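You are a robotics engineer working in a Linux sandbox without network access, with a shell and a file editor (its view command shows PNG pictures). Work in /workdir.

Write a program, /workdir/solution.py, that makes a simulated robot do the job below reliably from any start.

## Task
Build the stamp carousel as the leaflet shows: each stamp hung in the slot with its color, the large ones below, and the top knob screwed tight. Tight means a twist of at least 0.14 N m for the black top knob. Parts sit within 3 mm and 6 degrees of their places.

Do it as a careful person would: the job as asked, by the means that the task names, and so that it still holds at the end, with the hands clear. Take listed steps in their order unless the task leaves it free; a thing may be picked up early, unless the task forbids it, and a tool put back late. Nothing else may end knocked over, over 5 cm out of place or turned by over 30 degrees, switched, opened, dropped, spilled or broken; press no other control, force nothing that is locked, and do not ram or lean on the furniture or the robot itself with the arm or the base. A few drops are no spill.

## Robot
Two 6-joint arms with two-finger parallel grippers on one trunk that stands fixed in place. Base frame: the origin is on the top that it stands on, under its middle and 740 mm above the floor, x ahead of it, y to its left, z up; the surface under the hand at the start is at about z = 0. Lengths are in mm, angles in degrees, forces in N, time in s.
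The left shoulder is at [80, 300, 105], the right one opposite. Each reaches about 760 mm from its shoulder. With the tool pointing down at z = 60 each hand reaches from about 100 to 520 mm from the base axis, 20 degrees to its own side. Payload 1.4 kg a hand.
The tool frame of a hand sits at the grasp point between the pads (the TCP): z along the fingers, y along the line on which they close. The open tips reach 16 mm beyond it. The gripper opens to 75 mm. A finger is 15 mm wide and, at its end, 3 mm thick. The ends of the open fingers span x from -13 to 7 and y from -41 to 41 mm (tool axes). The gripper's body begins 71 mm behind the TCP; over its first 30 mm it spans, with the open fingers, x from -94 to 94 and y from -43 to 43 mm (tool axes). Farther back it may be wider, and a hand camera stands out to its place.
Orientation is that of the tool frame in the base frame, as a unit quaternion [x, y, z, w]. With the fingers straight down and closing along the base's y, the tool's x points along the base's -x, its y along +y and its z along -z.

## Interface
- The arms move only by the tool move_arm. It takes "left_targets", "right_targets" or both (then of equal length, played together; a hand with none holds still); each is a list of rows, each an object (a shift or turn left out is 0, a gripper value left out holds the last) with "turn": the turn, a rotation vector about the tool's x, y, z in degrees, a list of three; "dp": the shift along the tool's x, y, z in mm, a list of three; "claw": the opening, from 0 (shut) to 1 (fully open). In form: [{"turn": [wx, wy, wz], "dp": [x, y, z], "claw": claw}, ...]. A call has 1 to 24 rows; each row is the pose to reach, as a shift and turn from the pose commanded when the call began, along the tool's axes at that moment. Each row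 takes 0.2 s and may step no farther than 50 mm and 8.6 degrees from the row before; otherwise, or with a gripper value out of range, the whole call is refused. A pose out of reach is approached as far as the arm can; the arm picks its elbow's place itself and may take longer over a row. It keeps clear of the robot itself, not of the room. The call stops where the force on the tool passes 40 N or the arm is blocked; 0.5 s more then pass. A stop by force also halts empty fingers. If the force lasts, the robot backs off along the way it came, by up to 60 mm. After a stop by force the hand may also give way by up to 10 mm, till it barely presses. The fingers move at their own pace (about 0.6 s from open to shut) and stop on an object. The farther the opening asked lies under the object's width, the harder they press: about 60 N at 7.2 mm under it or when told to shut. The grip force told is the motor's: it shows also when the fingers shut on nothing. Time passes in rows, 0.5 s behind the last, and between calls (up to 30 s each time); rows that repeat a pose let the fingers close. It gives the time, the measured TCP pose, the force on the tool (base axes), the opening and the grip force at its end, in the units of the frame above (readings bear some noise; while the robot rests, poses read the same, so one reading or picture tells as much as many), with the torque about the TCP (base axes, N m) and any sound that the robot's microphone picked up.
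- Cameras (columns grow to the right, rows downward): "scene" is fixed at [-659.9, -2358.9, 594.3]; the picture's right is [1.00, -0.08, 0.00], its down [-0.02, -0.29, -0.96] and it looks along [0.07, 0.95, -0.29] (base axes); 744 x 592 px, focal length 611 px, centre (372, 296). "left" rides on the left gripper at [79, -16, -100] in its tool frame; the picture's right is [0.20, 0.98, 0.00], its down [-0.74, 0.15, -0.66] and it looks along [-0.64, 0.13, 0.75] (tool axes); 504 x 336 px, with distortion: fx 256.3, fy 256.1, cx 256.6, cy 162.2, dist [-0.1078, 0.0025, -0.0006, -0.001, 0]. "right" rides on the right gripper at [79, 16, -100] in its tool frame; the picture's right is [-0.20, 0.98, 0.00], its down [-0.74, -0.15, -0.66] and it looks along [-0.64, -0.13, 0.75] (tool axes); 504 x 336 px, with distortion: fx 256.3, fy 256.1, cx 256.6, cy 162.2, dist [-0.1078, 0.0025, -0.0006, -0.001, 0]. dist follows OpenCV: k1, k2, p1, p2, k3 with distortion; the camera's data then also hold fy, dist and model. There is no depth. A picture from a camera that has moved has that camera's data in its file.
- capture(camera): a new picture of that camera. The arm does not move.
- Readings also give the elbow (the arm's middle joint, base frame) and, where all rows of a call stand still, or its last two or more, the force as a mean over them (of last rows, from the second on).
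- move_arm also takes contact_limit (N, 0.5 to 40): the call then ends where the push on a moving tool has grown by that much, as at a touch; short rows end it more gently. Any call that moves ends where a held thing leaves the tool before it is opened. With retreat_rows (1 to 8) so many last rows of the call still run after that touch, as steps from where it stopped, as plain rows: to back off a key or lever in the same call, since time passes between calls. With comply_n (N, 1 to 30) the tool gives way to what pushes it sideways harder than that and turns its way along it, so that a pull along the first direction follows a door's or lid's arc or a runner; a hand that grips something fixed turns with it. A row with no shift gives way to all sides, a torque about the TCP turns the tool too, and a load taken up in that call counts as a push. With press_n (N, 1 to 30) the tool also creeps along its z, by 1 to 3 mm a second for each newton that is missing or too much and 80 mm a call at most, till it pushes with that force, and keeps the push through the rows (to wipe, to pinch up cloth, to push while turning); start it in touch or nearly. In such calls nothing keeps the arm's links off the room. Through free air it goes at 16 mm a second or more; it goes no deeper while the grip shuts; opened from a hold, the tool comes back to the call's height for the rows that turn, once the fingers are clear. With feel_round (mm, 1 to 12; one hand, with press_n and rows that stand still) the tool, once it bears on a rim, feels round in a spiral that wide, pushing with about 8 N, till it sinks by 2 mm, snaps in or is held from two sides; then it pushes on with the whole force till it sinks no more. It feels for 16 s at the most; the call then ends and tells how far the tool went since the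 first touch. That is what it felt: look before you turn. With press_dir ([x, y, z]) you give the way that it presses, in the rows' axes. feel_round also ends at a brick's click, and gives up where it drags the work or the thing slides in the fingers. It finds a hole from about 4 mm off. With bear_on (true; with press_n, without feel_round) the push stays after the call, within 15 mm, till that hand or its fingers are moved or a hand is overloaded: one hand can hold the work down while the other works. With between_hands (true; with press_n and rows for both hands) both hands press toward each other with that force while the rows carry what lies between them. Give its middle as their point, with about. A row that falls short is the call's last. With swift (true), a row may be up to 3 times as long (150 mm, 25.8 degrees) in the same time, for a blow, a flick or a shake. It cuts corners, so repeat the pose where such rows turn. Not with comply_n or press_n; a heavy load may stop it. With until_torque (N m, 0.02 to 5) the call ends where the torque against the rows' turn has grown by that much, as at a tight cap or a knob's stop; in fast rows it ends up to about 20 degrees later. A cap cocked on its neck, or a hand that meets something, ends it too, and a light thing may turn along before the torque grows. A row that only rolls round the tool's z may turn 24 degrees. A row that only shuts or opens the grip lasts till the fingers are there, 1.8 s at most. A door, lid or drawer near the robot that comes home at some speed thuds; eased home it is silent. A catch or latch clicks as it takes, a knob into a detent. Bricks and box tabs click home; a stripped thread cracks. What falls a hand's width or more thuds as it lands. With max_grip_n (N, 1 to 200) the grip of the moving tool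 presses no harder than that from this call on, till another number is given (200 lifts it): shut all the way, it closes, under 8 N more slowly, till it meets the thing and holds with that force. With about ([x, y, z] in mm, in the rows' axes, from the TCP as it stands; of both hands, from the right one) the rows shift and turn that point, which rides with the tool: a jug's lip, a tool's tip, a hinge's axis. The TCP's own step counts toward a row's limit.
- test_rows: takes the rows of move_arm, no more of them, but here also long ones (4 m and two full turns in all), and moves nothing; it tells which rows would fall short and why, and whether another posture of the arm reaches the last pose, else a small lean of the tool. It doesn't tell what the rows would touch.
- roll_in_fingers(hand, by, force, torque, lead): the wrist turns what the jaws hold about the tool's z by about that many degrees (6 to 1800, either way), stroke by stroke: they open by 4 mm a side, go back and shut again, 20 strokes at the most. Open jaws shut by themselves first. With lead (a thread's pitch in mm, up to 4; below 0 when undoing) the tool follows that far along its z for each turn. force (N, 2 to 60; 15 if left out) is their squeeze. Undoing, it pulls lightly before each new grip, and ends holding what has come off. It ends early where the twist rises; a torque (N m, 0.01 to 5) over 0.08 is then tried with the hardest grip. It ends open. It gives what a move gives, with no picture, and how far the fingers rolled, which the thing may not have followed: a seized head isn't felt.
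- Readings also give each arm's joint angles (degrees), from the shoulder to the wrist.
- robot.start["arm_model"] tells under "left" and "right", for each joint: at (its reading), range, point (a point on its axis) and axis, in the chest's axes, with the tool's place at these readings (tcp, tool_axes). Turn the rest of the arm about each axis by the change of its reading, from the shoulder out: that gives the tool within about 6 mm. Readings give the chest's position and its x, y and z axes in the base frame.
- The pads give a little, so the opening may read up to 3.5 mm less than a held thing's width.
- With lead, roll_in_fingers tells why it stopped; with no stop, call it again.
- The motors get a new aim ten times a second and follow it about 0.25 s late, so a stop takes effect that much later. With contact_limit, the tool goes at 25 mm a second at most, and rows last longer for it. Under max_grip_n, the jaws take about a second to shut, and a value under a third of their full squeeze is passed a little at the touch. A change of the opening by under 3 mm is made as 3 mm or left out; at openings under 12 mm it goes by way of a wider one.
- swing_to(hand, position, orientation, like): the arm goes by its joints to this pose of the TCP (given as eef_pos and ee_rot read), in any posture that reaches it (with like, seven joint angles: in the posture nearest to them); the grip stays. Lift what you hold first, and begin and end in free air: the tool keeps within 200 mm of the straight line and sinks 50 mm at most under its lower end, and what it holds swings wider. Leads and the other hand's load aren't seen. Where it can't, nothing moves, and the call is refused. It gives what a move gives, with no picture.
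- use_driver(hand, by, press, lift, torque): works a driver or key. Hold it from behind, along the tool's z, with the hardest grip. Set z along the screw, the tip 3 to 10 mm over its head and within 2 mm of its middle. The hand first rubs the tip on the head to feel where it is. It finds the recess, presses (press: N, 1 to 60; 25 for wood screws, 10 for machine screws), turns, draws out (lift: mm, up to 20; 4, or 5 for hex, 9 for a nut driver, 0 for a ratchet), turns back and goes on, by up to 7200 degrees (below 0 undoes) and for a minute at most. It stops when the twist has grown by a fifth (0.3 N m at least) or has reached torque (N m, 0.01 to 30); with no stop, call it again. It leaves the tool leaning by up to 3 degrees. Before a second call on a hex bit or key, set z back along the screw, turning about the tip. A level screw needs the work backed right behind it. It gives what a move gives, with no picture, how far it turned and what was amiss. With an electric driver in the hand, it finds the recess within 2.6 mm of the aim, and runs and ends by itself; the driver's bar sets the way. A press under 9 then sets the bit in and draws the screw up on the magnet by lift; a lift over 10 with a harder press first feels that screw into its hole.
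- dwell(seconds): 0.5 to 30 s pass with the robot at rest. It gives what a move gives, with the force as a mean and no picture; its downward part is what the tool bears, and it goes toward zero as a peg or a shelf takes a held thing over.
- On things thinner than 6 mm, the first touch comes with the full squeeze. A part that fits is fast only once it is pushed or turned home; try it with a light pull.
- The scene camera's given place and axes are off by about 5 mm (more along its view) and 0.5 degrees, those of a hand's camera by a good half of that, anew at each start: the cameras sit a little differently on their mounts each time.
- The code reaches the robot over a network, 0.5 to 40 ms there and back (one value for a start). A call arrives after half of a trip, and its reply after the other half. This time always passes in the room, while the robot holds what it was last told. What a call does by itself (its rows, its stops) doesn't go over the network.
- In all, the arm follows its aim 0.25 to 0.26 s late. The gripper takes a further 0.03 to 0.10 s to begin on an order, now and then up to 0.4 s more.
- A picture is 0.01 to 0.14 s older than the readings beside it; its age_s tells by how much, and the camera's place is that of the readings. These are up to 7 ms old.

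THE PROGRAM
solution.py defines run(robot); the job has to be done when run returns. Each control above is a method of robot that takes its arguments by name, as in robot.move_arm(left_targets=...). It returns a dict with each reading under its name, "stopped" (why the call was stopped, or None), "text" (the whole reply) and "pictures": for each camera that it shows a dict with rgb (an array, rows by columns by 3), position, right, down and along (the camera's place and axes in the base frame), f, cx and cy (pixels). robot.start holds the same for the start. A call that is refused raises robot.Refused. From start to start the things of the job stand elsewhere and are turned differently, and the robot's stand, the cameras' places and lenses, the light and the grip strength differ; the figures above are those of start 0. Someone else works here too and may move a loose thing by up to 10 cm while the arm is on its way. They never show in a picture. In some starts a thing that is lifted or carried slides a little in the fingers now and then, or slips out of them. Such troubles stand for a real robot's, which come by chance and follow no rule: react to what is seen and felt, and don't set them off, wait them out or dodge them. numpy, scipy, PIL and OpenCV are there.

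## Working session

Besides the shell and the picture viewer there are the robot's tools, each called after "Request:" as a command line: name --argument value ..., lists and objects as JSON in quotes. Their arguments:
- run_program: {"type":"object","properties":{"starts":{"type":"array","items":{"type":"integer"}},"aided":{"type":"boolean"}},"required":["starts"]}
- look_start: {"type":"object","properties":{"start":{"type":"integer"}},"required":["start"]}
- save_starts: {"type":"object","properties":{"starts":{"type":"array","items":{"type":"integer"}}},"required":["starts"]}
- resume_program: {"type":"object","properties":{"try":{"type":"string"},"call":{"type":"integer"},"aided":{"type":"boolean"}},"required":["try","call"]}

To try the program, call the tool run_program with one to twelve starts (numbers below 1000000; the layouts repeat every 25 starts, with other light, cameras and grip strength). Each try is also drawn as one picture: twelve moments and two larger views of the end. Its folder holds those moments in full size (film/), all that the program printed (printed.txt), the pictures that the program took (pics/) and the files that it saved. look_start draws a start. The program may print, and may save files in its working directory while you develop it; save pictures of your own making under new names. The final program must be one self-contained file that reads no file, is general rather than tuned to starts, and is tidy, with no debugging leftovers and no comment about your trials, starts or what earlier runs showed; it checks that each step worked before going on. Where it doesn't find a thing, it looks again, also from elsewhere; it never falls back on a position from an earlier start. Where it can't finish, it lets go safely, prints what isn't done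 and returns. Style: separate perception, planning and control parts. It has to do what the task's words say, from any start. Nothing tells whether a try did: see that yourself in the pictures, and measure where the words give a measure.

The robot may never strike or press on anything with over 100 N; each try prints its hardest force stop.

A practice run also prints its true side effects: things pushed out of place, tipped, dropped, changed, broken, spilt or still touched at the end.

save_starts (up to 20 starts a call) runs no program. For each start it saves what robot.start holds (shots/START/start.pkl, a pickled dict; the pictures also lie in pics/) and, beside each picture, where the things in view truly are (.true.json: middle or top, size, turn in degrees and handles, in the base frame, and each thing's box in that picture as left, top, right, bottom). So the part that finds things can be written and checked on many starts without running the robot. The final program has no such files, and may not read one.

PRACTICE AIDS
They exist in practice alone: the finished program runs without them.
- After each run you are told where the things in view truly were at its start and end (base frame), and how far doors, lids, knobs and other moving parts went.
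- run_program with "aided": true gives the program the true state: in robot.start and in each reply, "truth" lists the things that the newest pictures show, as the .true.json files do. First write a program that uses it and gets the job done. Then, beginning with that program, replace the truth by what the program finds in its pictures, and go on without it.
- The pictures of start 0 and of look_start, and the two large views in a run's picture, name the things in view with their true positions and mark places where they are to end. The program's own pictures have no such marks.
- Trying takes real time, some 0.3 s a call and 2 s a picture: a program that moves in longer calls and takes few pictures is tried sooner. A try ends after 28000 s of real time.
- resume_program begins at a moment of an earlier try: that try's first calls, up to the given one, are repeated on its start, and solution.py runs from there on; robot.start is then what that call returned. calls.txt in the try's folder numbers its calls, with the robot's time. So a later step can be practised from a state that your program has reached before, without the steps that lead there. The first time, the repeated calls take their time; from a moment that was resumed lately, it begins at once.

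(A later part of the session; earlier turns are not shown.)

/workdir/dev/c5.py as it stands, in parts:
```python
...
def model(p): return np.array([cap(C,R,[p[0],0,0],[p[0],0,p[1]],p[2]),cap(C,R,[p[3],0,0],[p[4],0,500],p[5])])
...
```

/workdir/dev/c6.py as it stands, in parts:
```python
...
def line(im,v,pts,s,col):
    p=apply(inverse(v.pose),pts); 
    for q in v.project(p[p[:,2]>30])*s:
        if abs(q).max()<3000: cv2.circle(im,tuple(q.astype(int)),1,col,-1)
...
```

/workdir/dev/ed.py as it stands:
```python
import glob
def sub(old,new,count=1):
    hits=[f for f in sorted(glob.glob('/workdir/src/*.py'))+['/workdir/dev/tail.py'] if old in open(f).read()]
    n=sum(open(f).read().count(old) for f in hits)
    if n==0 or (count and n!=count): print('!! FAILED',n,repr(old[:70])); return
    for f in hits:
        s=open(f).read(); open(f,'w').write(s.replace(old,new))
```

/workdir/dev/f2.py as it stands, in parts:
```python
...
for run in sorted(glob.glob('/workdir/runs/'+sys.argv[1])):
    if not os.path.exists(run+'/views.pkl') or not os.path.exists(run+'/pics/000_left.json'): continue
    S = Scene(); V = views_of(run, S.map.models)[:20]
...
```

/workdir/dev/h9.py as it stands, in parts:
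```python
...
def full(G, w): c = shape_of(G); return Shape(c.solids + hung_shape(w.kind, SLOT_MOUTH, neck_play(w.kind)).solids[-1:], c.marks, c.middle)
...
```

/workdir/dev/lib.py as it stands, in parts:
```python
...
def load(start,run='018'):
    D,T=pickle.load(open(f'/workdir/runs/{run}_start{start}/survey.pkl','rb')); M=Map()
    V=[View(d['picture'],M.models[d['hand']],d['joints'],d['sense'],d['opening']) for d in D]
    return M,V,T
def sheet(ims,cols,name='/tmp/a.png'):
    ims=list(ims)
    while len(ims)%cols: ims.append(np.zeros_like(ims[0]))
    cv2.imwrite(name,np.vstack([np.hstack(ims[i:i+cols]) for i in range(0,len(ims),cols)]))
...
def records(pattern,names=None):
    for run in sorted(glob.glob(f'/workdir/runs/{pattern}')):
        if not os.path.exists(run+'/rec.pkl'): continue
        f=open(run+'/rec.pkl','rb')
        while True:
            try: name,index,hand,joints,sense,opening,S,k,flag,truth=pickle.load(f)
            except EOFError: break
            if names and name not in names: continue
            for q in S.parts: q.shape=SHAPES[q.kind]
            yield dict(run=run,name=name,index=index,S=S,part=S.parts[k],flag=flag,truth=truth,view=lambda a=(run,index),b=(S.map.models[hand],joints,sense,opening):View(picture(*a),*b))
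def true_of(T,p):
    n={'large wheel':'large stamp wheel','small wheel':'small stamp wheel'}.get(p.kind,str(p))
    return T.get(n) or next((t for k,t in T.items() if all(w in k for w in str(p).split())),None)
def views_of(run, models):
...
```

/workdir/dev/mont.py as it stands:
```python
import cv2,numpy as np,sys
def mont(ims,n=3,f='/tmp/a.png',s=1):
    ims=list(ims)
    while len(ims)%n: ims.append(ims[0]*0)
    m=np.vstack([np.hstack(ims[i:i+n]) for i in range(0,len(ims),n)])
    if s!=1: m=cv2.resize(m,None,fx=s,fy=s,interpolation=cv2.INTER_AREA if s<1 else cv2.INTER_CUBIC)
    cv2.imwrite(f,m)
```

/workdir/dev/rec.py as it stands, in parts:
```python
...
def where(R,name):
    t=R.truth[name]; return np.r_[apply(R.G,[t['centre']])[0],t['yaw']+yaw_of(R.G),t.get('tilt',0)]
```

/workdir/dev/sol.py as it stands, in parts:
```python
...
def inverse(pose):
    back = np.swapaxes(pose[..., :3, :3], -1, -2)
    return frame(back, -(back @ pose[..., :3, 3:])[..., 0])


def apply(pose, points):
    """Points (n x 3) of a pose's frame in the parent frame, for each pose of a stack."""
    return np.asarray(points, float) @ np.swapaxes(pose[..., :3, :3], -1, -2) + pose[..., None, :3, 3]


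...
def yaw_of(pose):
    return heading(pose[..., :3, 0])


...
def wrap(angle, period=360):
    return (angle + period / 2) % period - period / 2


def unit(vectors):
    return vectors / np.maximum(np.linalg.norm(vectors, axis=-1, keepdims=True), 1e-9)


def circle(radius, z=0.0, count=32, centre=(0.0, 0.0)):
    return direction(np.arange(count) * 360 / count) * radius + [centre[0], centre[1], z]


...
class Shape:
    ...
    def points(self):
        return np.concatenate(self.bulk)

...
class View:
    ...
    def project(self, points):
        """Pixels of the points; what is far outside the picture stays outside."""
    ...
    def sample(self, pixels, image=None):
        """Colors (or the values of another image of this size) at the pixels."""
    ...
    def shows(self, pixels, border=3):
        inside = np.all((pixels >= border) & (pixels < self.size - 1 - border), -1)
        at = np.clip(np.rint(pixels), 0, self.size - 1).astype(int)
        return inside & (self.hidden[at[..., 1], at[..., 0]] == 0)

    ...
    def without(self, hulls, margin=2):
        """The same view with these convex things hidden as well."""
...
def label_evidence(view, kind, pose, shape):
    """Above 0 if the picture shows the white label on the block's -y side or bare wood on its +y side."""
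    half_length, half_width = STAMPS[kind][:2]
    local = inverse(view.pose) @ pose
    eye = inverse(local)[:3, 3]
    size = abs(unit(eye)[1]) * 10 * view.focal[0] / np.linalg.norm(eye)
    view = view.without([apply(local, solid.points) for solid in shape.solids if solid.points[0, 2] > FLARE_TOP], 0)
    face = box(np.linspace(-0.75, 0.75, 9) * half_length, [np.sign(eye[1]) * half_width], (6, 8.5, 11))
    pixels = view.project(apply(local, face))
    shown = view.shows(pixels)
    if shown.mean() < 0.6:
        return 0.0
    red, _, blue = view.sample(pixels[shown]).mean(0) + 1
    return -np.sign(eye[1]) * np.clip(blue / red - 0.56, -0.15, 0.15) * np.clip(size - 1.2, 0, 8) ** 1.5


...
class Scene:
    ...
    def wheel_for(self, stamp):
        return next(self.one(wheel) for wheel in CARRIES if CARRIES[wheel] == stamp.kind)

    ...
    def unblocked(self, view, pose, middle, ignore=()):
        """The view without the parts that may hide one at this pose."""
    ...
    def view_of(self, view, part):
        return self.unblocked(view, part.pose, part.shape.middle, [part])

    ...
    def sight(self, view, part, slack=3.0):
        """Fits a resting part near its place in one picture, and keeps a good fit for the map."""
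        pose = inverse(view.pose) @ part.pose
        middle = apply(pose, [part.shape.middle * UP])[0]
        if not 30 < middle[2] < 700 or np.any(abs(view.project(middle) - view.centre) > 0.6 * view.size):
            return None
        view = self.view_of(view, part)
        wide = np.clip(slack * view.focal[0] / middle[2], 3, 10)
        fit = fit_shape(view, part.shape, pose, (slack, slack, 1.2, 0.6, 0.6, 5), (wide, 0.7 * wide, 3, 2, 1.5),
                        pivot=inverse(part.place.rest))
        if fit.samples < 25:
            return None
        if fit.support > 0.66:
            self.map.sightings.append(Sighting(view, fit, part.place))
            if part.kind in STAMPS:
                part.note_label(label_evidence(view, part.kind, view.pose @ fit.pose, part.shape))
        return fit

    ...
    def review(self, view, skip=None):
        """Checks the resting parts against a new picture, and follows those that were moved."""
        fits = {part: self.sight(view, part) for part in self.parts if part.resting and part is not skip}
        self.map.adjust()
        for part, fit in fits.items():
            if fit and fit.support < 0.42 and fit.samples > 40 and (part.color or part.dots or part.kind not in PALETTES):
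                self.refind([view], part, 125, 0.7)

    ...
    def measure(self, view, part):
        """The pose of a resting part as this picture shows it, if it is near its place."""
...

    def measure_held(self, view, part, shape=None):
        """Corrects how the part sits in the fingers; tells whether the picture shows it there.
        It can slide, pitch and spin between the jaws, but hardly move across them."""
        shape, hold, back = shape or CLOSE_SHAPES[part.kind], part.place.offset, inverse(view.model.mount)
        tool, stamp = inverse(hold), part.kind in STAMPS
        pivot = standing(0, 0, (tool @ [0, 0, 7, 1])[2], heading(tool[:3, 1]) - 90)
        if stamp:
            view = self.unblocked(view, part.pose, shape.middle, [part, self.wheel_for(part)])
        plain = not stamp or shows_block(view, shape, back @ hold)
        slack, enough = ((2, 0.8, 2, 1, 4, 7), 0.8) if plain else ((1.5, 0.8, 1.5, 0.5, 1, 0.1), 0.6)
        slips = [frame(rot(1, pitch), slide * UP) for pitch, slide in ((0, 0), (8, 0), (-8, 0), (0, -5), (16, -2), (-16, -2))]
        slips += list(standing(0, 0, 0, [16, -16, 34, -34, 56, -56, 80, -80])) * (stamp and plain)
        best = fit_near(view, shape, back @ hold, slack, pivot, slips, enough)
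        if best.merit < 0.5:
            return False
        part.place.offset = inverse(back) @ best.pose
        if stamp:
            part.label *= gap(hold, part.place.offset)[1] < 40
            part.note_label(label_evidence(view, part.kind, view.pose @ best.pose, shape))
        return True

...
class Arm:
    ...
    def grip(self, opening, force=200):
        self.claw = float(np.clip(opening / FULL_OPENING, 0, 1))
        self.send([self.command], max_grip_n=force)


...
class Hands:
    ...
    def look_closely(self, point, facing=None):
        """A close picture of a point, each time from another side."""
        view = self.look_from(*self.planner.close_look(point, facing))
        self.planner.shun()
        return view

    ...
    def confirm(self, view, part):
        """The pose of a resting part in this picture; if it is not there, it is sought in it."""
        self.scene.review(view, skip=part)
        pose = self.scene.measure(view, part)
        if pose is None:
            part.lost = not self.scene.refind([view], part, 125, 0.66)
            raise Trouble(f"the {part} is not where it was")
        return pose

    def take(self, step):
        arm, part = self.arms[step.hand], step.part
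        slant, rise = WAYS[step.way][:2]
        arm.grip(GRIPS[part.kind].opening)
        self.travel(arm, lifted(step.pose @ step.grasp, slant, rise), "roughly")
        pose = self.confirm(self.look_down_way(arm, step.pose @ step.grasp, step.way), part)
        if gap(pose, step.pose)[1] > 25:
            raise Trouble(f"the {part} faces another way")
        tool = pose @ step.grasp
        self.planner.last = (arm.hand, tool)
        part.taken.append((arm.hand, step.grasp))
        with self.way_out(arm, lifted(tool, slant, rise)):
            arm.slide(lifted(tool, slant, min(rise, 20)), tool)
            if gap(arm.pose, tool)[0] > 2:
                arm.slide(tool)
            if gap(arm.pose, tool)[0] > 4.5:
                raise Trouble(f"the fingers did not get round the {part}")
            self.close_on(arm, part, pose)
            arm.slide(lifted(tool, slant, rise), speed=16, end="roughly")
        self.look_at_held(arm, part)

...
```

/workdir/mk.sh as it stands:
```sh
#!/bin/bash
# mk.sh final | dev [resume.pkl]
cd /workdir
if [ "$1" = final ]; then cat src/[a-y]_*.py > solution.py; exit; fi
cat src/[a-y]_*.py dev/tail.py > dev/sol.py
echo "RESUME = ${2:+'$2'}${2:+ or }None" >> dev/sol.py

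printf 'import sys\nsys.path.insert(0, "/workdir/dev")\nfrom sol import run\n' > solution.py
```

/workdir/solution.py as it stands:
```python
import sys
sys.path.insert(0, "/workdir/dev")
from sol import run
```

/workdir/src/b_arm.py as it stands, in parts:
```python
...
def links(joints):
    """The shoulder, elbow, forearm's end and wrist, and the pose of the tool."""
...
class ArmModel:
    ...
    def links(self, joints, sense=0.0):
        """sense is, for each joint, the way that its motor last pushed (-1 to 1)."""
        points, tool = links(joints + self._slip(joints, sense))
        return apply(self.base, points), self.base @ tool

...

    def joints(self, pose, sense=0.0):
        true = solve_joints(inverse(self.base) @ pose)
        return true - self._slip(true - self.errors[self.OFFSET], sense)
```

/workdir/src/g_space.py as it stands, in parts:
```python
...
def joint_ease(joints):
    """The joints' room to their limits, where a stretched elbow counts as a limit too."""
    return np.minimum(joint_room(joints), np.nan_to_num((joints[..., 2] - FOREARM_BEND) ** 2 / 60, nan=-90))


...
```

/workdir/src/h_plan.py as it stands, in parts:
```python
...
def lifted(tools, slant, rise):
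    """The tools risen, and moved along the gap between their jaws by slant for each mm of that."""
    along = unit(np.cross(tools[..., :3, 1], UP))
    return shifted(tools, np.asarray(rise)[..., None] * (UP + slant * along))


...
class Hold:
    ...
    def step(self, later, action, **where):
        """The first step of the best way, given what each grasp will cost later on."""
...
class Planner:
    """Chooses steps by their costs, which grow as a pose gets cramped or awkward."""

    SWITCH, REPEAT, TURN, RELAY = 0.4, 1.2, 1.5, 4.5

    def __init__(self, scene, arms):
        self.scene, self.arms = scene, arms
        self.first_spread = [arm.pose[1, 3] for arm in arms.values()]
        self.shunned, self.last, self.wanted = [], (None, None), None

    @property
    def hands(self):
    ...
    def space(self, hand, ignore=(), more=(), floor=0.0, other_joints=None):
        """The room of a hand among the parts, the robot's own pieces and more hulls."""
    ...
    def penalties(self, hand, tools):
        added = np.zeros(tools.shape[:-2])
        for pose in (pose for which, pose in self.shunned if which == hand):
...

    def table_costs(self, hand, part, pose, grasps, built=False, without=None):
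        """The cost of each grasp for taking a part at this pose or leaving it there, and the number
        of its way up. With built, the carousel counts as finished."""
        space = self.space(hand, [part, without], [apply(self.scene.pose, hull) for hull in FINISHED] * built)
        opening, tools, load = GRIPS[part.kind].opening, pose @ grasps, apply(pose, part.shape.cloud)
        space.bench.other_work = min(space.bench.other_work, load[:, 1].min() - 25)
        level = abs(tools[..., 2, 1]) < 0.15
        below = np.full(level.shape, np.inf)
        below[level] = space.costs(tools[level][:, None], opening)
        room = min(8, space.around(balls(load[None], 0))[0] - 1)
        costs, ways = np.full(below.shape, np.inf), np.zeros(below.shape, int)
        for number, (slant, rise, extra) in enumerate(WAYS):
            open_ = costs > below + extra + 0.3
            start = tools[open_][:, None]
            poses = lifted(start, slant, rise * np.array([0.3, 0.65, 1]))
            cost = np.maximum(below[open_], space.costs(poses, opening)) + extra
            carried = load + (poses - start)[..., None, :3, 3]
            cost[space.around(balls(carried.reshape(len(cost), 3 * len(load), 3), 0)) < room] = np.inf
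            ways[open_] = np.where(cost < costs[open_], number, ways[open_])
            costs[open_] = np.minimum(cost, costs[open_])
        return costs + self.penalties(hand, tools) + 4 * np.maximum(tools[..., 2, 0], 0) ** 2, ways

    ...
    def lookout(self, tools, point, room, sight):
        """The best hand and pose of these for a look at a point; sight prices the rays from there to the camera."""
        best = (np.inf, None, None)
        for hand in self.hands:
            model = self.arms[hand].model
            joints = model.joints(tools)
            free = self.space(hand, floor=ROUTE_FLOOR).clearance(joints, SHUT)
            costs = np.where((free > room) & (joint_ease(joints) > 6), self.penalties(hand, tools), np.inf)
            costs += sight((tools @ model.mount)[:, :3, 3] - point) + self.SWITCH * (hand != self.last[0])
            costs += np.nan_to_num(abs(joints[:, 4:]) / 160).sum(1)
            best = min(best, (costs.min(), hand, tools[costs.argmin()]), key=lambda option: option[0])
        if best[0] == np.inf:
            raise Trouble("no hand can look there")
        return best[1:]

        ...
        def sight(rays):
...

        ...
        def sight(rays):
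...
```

View /tmp/a.png

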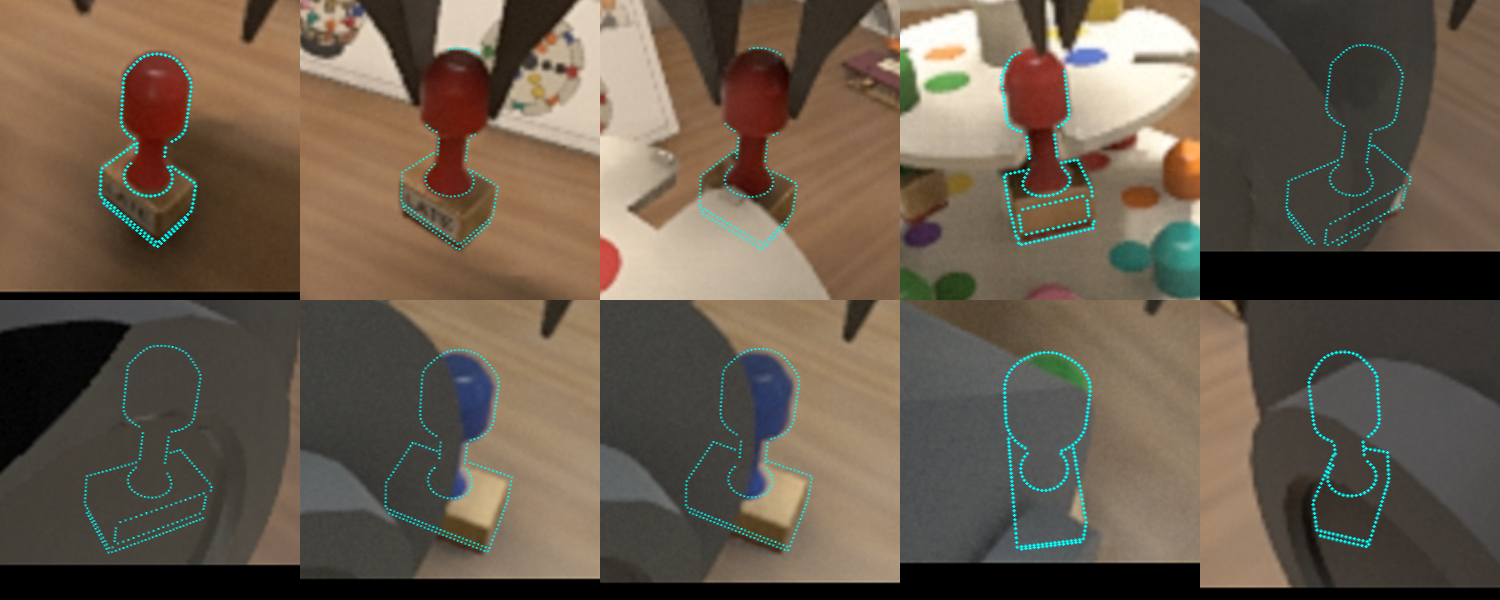

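```bash
cd /workdir/dev; cat > g1.py <<'E'
from lib import *
out=[]
def feats(view, kind, pose, shape):
    hl, hw = STAMPS[kind][:2]
    local = inverse(view.pose) @ pose; eye = inverse(local)[:3, 3]
    size = abs(unit(eye)) * 10 * view.focal[0] / np.linalg.norm(eye)
    v = view.without([apply(local, s.points) for s in shape.solids if s.points[0, 2] > FLARE_TOP], 0)
    v2 = view.without([apply(local, s.points) for s in shape.solids if s.points[0, 2] > BLOCK_TOP-.1], 1)
    def get(v,pts):
        px=v.project(apply(local,pts)); sh=v.shows(px); c=v.sample(px); c[~sh]=np.nan; return c
    face=get(v,box(np.linspace(-.75,.75,15)*hl,[np.sign(eye[1])*hw],(6,7.25,8.5,9.75,11)))
    end=get(v,box([np.sign(eye[0])*hl],np.linspace(-.6,.6,5)*hw,(6,8.5,11)))
    top=get(v2,box(np.linspace(-.85,.85,9)*hl,np.linspace(-.7,.7,5)*hw,[BLOCK_TOP]))
    return dict(face=face,end=end,top=top,size=size,eye=eye)
for run in sorted(glob.glob('/workdir/runs/'+sys.argv[1])):
    if not os.path.exists(run+'/rec.pkl'): continue
    n0=len(out); first=True
    for r in records(run.split('/')[-1],['measure','measure_held']):
        p=r['part']; S=r['S']
        if first and os.path.exists(run+'/pics/000_left.json') and all(q.resting for q in S.parts):
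            V=[v for v in views_of(run,S.map.models) if v.index<r['index']]
            for q in S.parts:
                t=true_of(V[-1].truth,q) if q.kind in STAMPS and V else None
                if not t or np.linalg.norm(np.subtract(t['centre'][:2],q.pose[:2,3]))>25: continue
                err=abs(wrap(yaw_of(q.pose)-t['yaw']))
                for v in V:
                    f=S.sight(v,q)
                    if f and f.support>.66 and abs(wrap(err,180))<25:
                        err=abs(wrap(yaw_of(v.pose@f.pose)-t['yaw']))
                        d=feats(S.view_of(v,q),q.kind,v.pose@f.pose,q.shape); d.update(lab=(d['eye'][1]<0)==(err<90),run=run[-12:],idx=v.index,part=str(q),name='survey'); out.append(d)
        first=False
        if p.kind not in STAMPS or r['flag']: continue
        t=true_of(r['truth'],p)
        if not t: continue
        v=r['view']()
        if r['name']=='measure':
            pose=S.measure(v,p)
            if pose is None: continue
            v=S.view_of(v,p)
        else:
            if not S.measure_held(v,p): continue
            pose=p.pose; v=S.unblocked(v,pose,p.shape.middle,[p,S.wheel_for(p)])
        if np.linalg.norm(np.subtract(t['centre'][:2],pose[:2,3]))>25: continue
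        err=abs(wrap(yaw_of(pose)-t['yaw']))
        if abs(wrap(err,180))>25: continue
        d=feats(v,p.kind,pose,p.shape); d.update(lab=(d['eye'][1]<0)==(err<90),run=run[-12:],idx=r['index'],part=str(p),name=r['name']); out.append(d)
    print(run,len(out)-n0,flush=True)
pickle.dump(out,open(sys.argv[2],'wb'))
E
(python3 g1.py '041_*' /tmp/lab1.pkl > /tmp/o1 2>&1; python3 g1.py '032_*' /tmp/lab3.pkl >> /tmp/o1 2>&1) & python3 g1.py '03[48]_*' /tmp/lab2.pkl > /tmp/o2 2>&1; wait; cat /tmp/o1 /tmp/o2 | tail -30
```

```text
/workdir/runs/041_start208 224
/workdir/runs/041_start212 468
/workdir/runs/041_start213 208
/workdir/runs/041_start214 218
/workdir/runs/041_start215 215
/workdir/runs/041_start216 180
Traceback (most recent call last):
  File "/workdir/dev/g1.py", line 21, in <module>
    V=[v for v in views_of(run,S.map.models) if v.index<r['index']]
                  ~~~~~~~~^^^^^^^^^^^^^^^^^^
  File "/workdir/dev/lib.py", line 46, in views_of
    f = open(run + '/views.pkl', 'rb'); out = []
FileNotFoundError: [Errno 2] No such file or directory: '/workdir/runs/032_start202/views.pkl'
/workdir/runs/034_start203 206
/workdir/runs/034_start204 226
/workdir/runs/034_start205 213
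/workdir/runs/034_start207 138
/workdir/runs/038_start203 196
/workdir/runs/038_start204 234
/workdir/runs/038_start209 180
/workdir/runs/038_start210 203
/workdir/runs/038_start211 199
```

```bash
cd /workdir/dev; cat > g2.py <<'E'
from lib import *
import warnings; warnings.simplefilter('ignore')
D=pickle.load(open('/tmp/lab1.pkl','rb'))+pickle.load(open('/tmp/lab2.pkl','rb'))
def br(c,least=.5):
    ok=np.isfinite(c[:,0]); 
    if ok.mean()<least: return np.nan
    r,g,b=c[ok].mean(0)+1; return np.log(b/r)
for d in D:
    d['f']=br(d['face'],.6); d['e']=br(d['end']) if d['size'][0]>2 else np.nan; d['t']=br(d['top'],.2)
    lum=np.log(d['face'].sum(1)+10); d['s']=np.nanstd(lum)
    d['lum']=np.nanmean(lum)-np.nanmean(np.log(d['top'].sum(1)+10))
D=[d for d in D if np.isfinite(d['f'])]
def panel(sel,fx,fy,xr,yr,title):
    im=np.full((400,480,3),255,np.uint8)
    for d in sel:
        x,y=fx(d),fy(d)
        if np.isfinite(x+y): cv2.circle(im,(int((x-xr[0])/(xr[1]-xr[0])*480),int(400-(y-yr[0])/(yr[1]-yr[0])*400)),2,(0,0,255) if d['lab'] else (255,0,0),-1)
    for x in np.arange(-2,2,.2): cv2.line(im,(int((x-xr[0])/(xr[1]-xr[0])*480),390),(int((x-xr[0])/(xr[1]-xr[0])*480),400),(0,0,0))
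    cv2.putText(im,f'{title} x{xr} y{yr}',(5,15),0,.45,(0,0,0)); cv2.rectangle(im,(0,0),(479,399),(0,0,0)); return im
near=[d for d in D if d['size'][1]>6]; far=[d for d in D if 2.5<d['size'][1]<=6]
print(len(near),len(far))
ims=[]
for sel in (near,far):
    ims+=[panel(sel,lambda d:d['f'],lambda d:d['t'],(-1.4,.2),(-1.,0),'f vs top'),panel(sel,lambda d:d['f'],lambda d:d['e'],(-1.4,.2),(-1.4,0),'f vs end'),panel(sel,lambda d:d['f'],lambda d:d['s'],(-1.4,.2),(0,.5),'f vs std')]
sheet(ims,3)
E
python3 g2.py
```

```text
188 857
```

View /tmp/a.png

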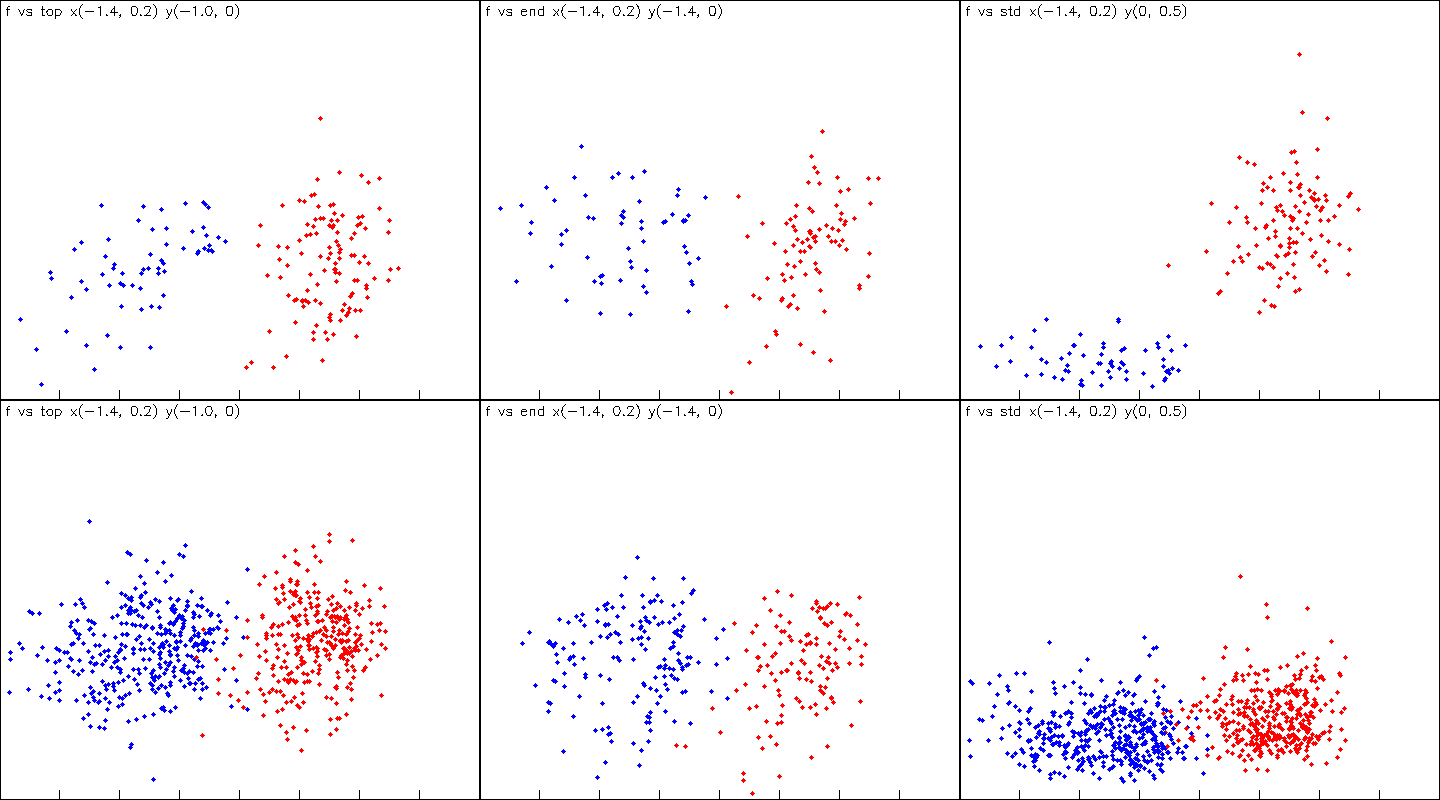

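```bash
cd /workdir/dev; cat >> g2.py <<'E'
from scipy.optimize import minimize
y=np.array([1. if d['lab'] else -1 for d in D]); f=np.array([d['f'] for d in D]); s=np.array([d['s'] for d in D]); z=np.array([d['size'][1] for d in D]); t=np.nan_to_num([d['t'] for d in D],nan=-.62)
wide=np.array([2560/np.linalg.norm(d['eye']) for d in D])
for lo,hi in ((1.2,2),(2,2.5),(2.5,3.2),(3.2,4),(4,6),(6,9),(9,30)):
    m=(z>lo)&(z<=hi); X=np.c_[f,s,t,np.ones(len(f))][m]
    w=minimize(lambda w:np.logaddexp(0,-y[m]*(X@w)).sum()+.002*w@w,np.zeros(4)).x
    print(lo,hi,m.sum(),w,'err',(y[m]*(X@w)<0).sum(),'old',(y[m]*(f[m]+.58)<0).sum(),[(y[m]*(f[m]+c+k*(s[m]-.09))<0).sum() for c,k in ((.68,0),(.68,1),(.66,1.5),(.66,2))], 'margin',np.percentile(y[m]*(f[m]+.67+1.5*(s[m]-.09)),[0,1,5]))
E
python3 g2.py
cat > g3.py <<'E'
from lib import *
rows=[]
for r in records('04[1]_*',['measure']):
    p=r['part']; v=r['view']()
    eye=v.pose[:3,3]; pts=v.model.links(v.joints,v.sense)[0]; base=v.model.base[:3,3]
    ax=np.vstack([np.linspace(base+20*UP,base+70*UP,3),np.linspace(pts[0],pts[1],12)])
    ray=np.linspace(eye,p.centre,40); d=np.linalg.norm(ax[:,None]-ray,axis=2); 
    if d.min()<95:
        f=r['S'].sight(v,p,4); rows.append((d.min().round(),d.min(1).argmin(),r['run'][-3:],r['index'],str(p),f and round(f.support,2)))
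for x in sorted(rows): print(*x)
E
python3 g3.py
```

```text
188 857
1.2 2 607 [ 23.16  11.96 -10.08   6.35] err 62 old 71 [np.int64(125), np.int64(113), np.int64(98), np.int64(95)] margin [-0.29 -0.21 -0.11]
2 2.5 420 [20.96 16.46 -8.72  6.61] err 19 old 23 [np.int64(33), np.int64(31), np.int64(22), np.int64(25)] margin [-0.62 -0.09 -0.01]
2.5 3.2 456 [28.16 14.8  -7.35 12.2 ] err 12 old 16 [np.int64(13), np.int64(17), np.int64(15), np.int64(15)] margin [-0.09 -0.06  0.02]
3.2 4 237 [ 28.38  16.18 -13.98   8.4 ] err 3 old 8 [np.int64(7), np.int64(5), np.int64(4), np.int64(3)] margin [-0.07 -0.02  0.04]
4 6 164 [25.62  6.55 -8.28  9.13] err 0 old 0 [np.int64(2), np.int64(1), np.int64(0), np.int64(0)] margin [0.01 0.03 0.12]
6 9 127 [22.66 14.69 -9.13  6.5 ] err 0 old 1 [np.int64(3), np.int64(1), np.int64(0), np.int64(0)] margin [0.01 0.06 0.11]
9 30 61 [15.08  8.68 -6.3   4.03] err 0 old 0 [np.int64(0), np.int64(0), np.int64(0), np.int64(0)] margin [0.07 0.1  0.29]
24.0 3 212 172 large purple stamp 0.04
26.0 3 214 171 small green stamp 0.1
30.0 3 212 169 large purple stamp 0.11
44.0 3 212 164 large purple stamp 0.75
44.0 3 214 110 large green stamp 0.21
45.0 3 212 163 large purple stamp 0.78
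45.0 3 214 106 large green stamp 0.19
45.0 3 214 108 large green stamp 0.27
45.0 3 214 112 large green stamp 0.25
45.0 3 214 114 large green stamp 0.24
52.0 3 213 104 large blue stamp 0.48
52.0 3 213 107 large blue stamp 0.47
59.0 3 214 174 small green stamp 0.83
60.0 3 214 148 small black stamp 0.92
63.0 3 213 102 large blue stamp 0.89
63.0 3 213 103 large blue stamp 0.81
63.0 3 213 110 large blue stamp 0.78
65.0 3 212 175 large purple stamp 0.9
74.0 3 214 116 large green stamp 0.85
83.0 3 214 49 knob 0.92
85.0 3 213 111 large blue stamp 0.79
85.0 3 213 130 small green stamp 0.9
86.0 3 214 137 small red stamp 0.94
86.0 3 216 50 large pink stamp 0.87
90.0 3 214 188 knob 1.0
90.0 3 216 79 large orange stamp 0.88
91.0 3 208 109 large green stamp 0.77
```

```bash
cd /workdir/dev; python3 - <<'E'
from ed import sub
sub('''    """Above 0 if the picture shows the white label on the block's -y side or bare wood on its +y side."""
    half_length, half_width = STAMPS[kind][:2]
    local = inverse(view.pose) @ pose
    eye = inverse(local)[:3, 3]
    size = abs(unit(eye)[1]) * 10 * view.focal[0] / np.linalg.norm(eye)
    view = view.without([apply(local, solid.points) for solid in shape.solids if solid.points[0, 2] > FLARE_TOP], 0)
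    face = box(np.linspace(-0.75, 0.75, 9) * half_length, [np.sign(eye[1]) * half_width], (6, 8.5, 11))
    pixels = view.project(apply(local, face))
    shown = view.shows(pixels)
    if shown.mean() < 0.6:
        return 0.0
    red, _, blue = view.sample(pixels[shown]).mean(0) + 1
    return -np.sign(eye[1]) * np.clip(blue / red - 0.56, -0.15, 0.15) * np.clip(size - 1.2, 0, 8) ** 1.5
''','''    """Above 0 if the picture shows the label on the block's -y side or bare wood on its +y side.
    The label is bluer than the wood of the block's top, and its print makes it uneven."""
    half_length, half_width = STAMPS[kind][:2]
    local = inverse(view.pose) @ pose
    eye = inverse(local)[:3, 3]

    def colors(points, above, margin):
        clear = view.without([apply(local, solid.points) for solid in shape.solids if solid.points[0, 2] > above], margin)
        pixels = view.project(apply(local, points))
        return view.sample(pixels)[clear.shows(pixels)] + 1

    along = np.linspace(-0.75, 0.75, 15) * half_length
    face = colors(box(along, [np.sign(eye[1]) * half_width], np.linspace(6, 11, 5)), FLARE_TOP, 0)
    top = colors(box(1.1 * along, np.linspace(-0.7, 0.7, 5) * half_width, [BLOCK_TOP]), RUBBER_TOP, 1)
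    if len(face) < 45:
        return 0.0
    blueness = [np.log(part[:, 2].sum() / part[:, 0].sum()) if len(part) > 14 else -0.62 for part in (face, top)]
    likeness = blueness[0] - 0.4 * blueness[1] + 0.6 * np.log(face.sum(1) + 7).std() + 0.29
    pixels_high = abs(unit(eye)[1]) * 10 * view.focal[0] / np.linalg.norm(eye)
    return -np.sign(eye[1]) * np.clip(likeness, -0.25, 0.25) * 0.7 * np.clip(pixels_high - 1.6, 0, 6) ** 2
''')
sub('''    def joints(self, pose, sense=0.0):
''','''    def hides(self, joints, point):
        """Whether the arm's shoulder or upper arm is between its camera and a point."""
        points, tool = self.links(joints)
        eye = (tool @ self.mount)[..., None, :3, 3]
        centres, ray = np.array([[5, 0], [4, 1], [3, 2], [2, 3]]) / 5 @ points[..., :2, :] - eye, point - eye
        share = np.clip(np.sum(centres * ray, -1) / np.sum(ray ** 2, -1), 0, 1)
        return np.any(np.linalg.norm(centres - share[..., None] * ray, axis=-1) < [56, 46, 46, 46], -1)

    def joints(self, pose, sense=0.0):
''')
sub('''        if not 30 < middle[2] < 700 or np.any(abs(view.project(middle) - view.centre) > 0.6 * view.size):
            return None
''','''        if (not 30 < middle[2] < 700 or np.any(abs(view.project(middle) - view.centre) > 0.6 * view.size)
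                or view.model.hides(view.joints, part.centre)):
            return None
''')
sub('''            cost = np.maximum(below[open_], space.costs(poses, opening)) + extra
''','''            cost = np.maximum(below[open_], space.costs(poses, opening)) + extra
            cost += self.BLIND * space.model.hides(space.model.joints(poses[:, 1]), load.mean(0))
''')
sub('SWITCH, REPEAT, TURN, RELAY = 0.4, 1.2, 1.5, 4.5','SWITCH, REPEAT, TURN, BLIND, RELAY = 0.4, 1.2, 1.5, 2.0, 4.5')
sub('''            costs = np.where((free > room) & (joint_ease(joints) > 6), self.penalties(hand, tools), np.inf)
''','''            possible = (free > room) & (joint_ease(joints) > 6) & ~model.hides(joints, point)
            costs = np.where(possible, self.penalties(hand, tools), np.inf)
''')
sub('''        """The pose of a resting part in this picture; if it is not there, it is sought in it."""
        self.scene.review(view, skip=part)
        pose = self.scene.measure(view, part)
''','''        """The pose of a resting part in this picture; if it is not there, it is sought in it."""
        self.scene.review(view, skip=part)
        pose = part.pose if view.model.hides(view.joints, part.centre) else self.scene.measure(view, part)
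''')
sub('''        slant, rise = WAYS[step.way][:2]
        arm.grip(GRIPS[part.kind].opening)
''','''        slant, rise = WAYS[step.way][:2]
        if arm.model.hides(arm.model.joints(lifted(step.pose @ step.grasp, slant, np.array([20, rise]))), part.centre).any():
            self.confirm(self.look_closely(part.centre), part)
        arm.grip(GRIPS[part.kind].opening)
''')
E
cat > g4.py <<'E'
from lib import *
ev={}
for r in records('041_start21[25]',['measure','measure_held']):
    p=r['part']; S=r['S']
    if p.kind not in STAMPS or r['flag']: continue
    t=true_of(r['truth'],p); v=r['view']()
    if r['name']=='measure':
        pose=S.measure(v,p)
        if pose is None: print('none',r['index'],p,v.model.hides(v.joints,p.centre)); continue
    else:
        S.measure_held(v,p); pose=p.pose
    if t: ev.setdefault(r['run'][-3:]+str(p),[]).append(round(float(label_evidence(v,p.kind,pose,p.shape)*(1 if abs(wrap(yaw_of(pose)-t['yaw']))<90 else -1)),1))
for k,e in ev.items(): print(k,e)
E
python3 g4.py
```

```text
none 163 large purple stamp True
none 164 large purple stamp True
none 169 large purple stamp True
none 172 large purple stamp True
212large pink stamp [0.0, 0.0]
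212large teal stamp [0.0, 0.2]
212large yellow stamp [0.3, 3.5]
212large orange stamp [-0.0, -0.1]
212large blue stamp [0.0, 0.0]
212large green stamp [0.0, 0.0]
212large red stamp [0.2, 0.0, -0.0, 0.0, 0.0, 0.0, 0.0]
212large purple stamp [6.3, 0.1, 2.7, 2.6, 0.3, 0.1, 0.0, 0.5, 0.4, 0.0, 0.0, 0.0, 0.0, 0.0, -0.0, 0.0]
212small red stamp [-0.0, -0.0]
212small blue stamp [1.0, 1.2, 2.6]
212small black stamp [6.3, 6.3]
212small green stamp [-0.0, 0.3]
212small orange stamp [6.3, 6.3]
212small yellow stamp [6.3, 6.3]
215large green stamp [0.1, 0.9]
215large pink stamp [-0.0, -0.0]
215large orange stamp [2.3, 6.3]
215large yellow stamp [1.6, 3.7]
215large teal stamp [6.3, 6.3]
215large blue stamp [0.1, 0.5]
215large purple stamp [6.3, 6.3]
215large red stamp [0.1, 0.8]
215small blue stamp [5.6, 0.0, -0.0]
215small black stamp [6.3, 6.3, 6.3]
215small green stamp [0.0, -0.0]
215small yellow stamp [3.5, 6.3]
215small red stamp [2.9, 6.3]
215small orange stamp [6.2, 6.3]
```

```bash
cd /workdir/dev; cat >> g2.py <<'E'
tot={}
for d in D:
    if d['name']!='survey': continue
    t=d['t'] if np.isfinite(d['t']) else -.62
    e=np.clip(d['f']-.4*t+.6*d['s']+.29,-.25,.25)*.7*np.clip(d['size'][1]-1.6,0,6)**2*(1 if d['lab'] else -1)
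    tot.setdefault((d['run'],d['part']),[]).append(e)
v=np.array([sum(e) for e in tot.values()]); print(len(v),np.sort(v)[:14],(v<.6).mean(),(v<.4).mean())
print(sorted((round(sum(x for x in e if x<0),2),k) for k,e in tot.items())[:5])
E
python3 g2.py | tail -2; cd ..; ./mk.sh dev
```

```text
207 [-1.24 -0.21  0.    0.    0.    0.    0.    0.    0.01  0.02  0.02  0.02  0.02  0.04] 0.34299516908212563 0.2318840579710145
[(np.float64(-1.24), ('041_start215', 'small red stamp')), (np.float64(-0.21), ('038_start210', 'large teal stamp')), (np.float64(-0.16), ('034_start207', 'small green stamp')), (np.float64(-0.16), ('038_start211', 'large orange stamp')), (np.float64(-0.16), ('041_start215', 'large blue stamp'))]
```

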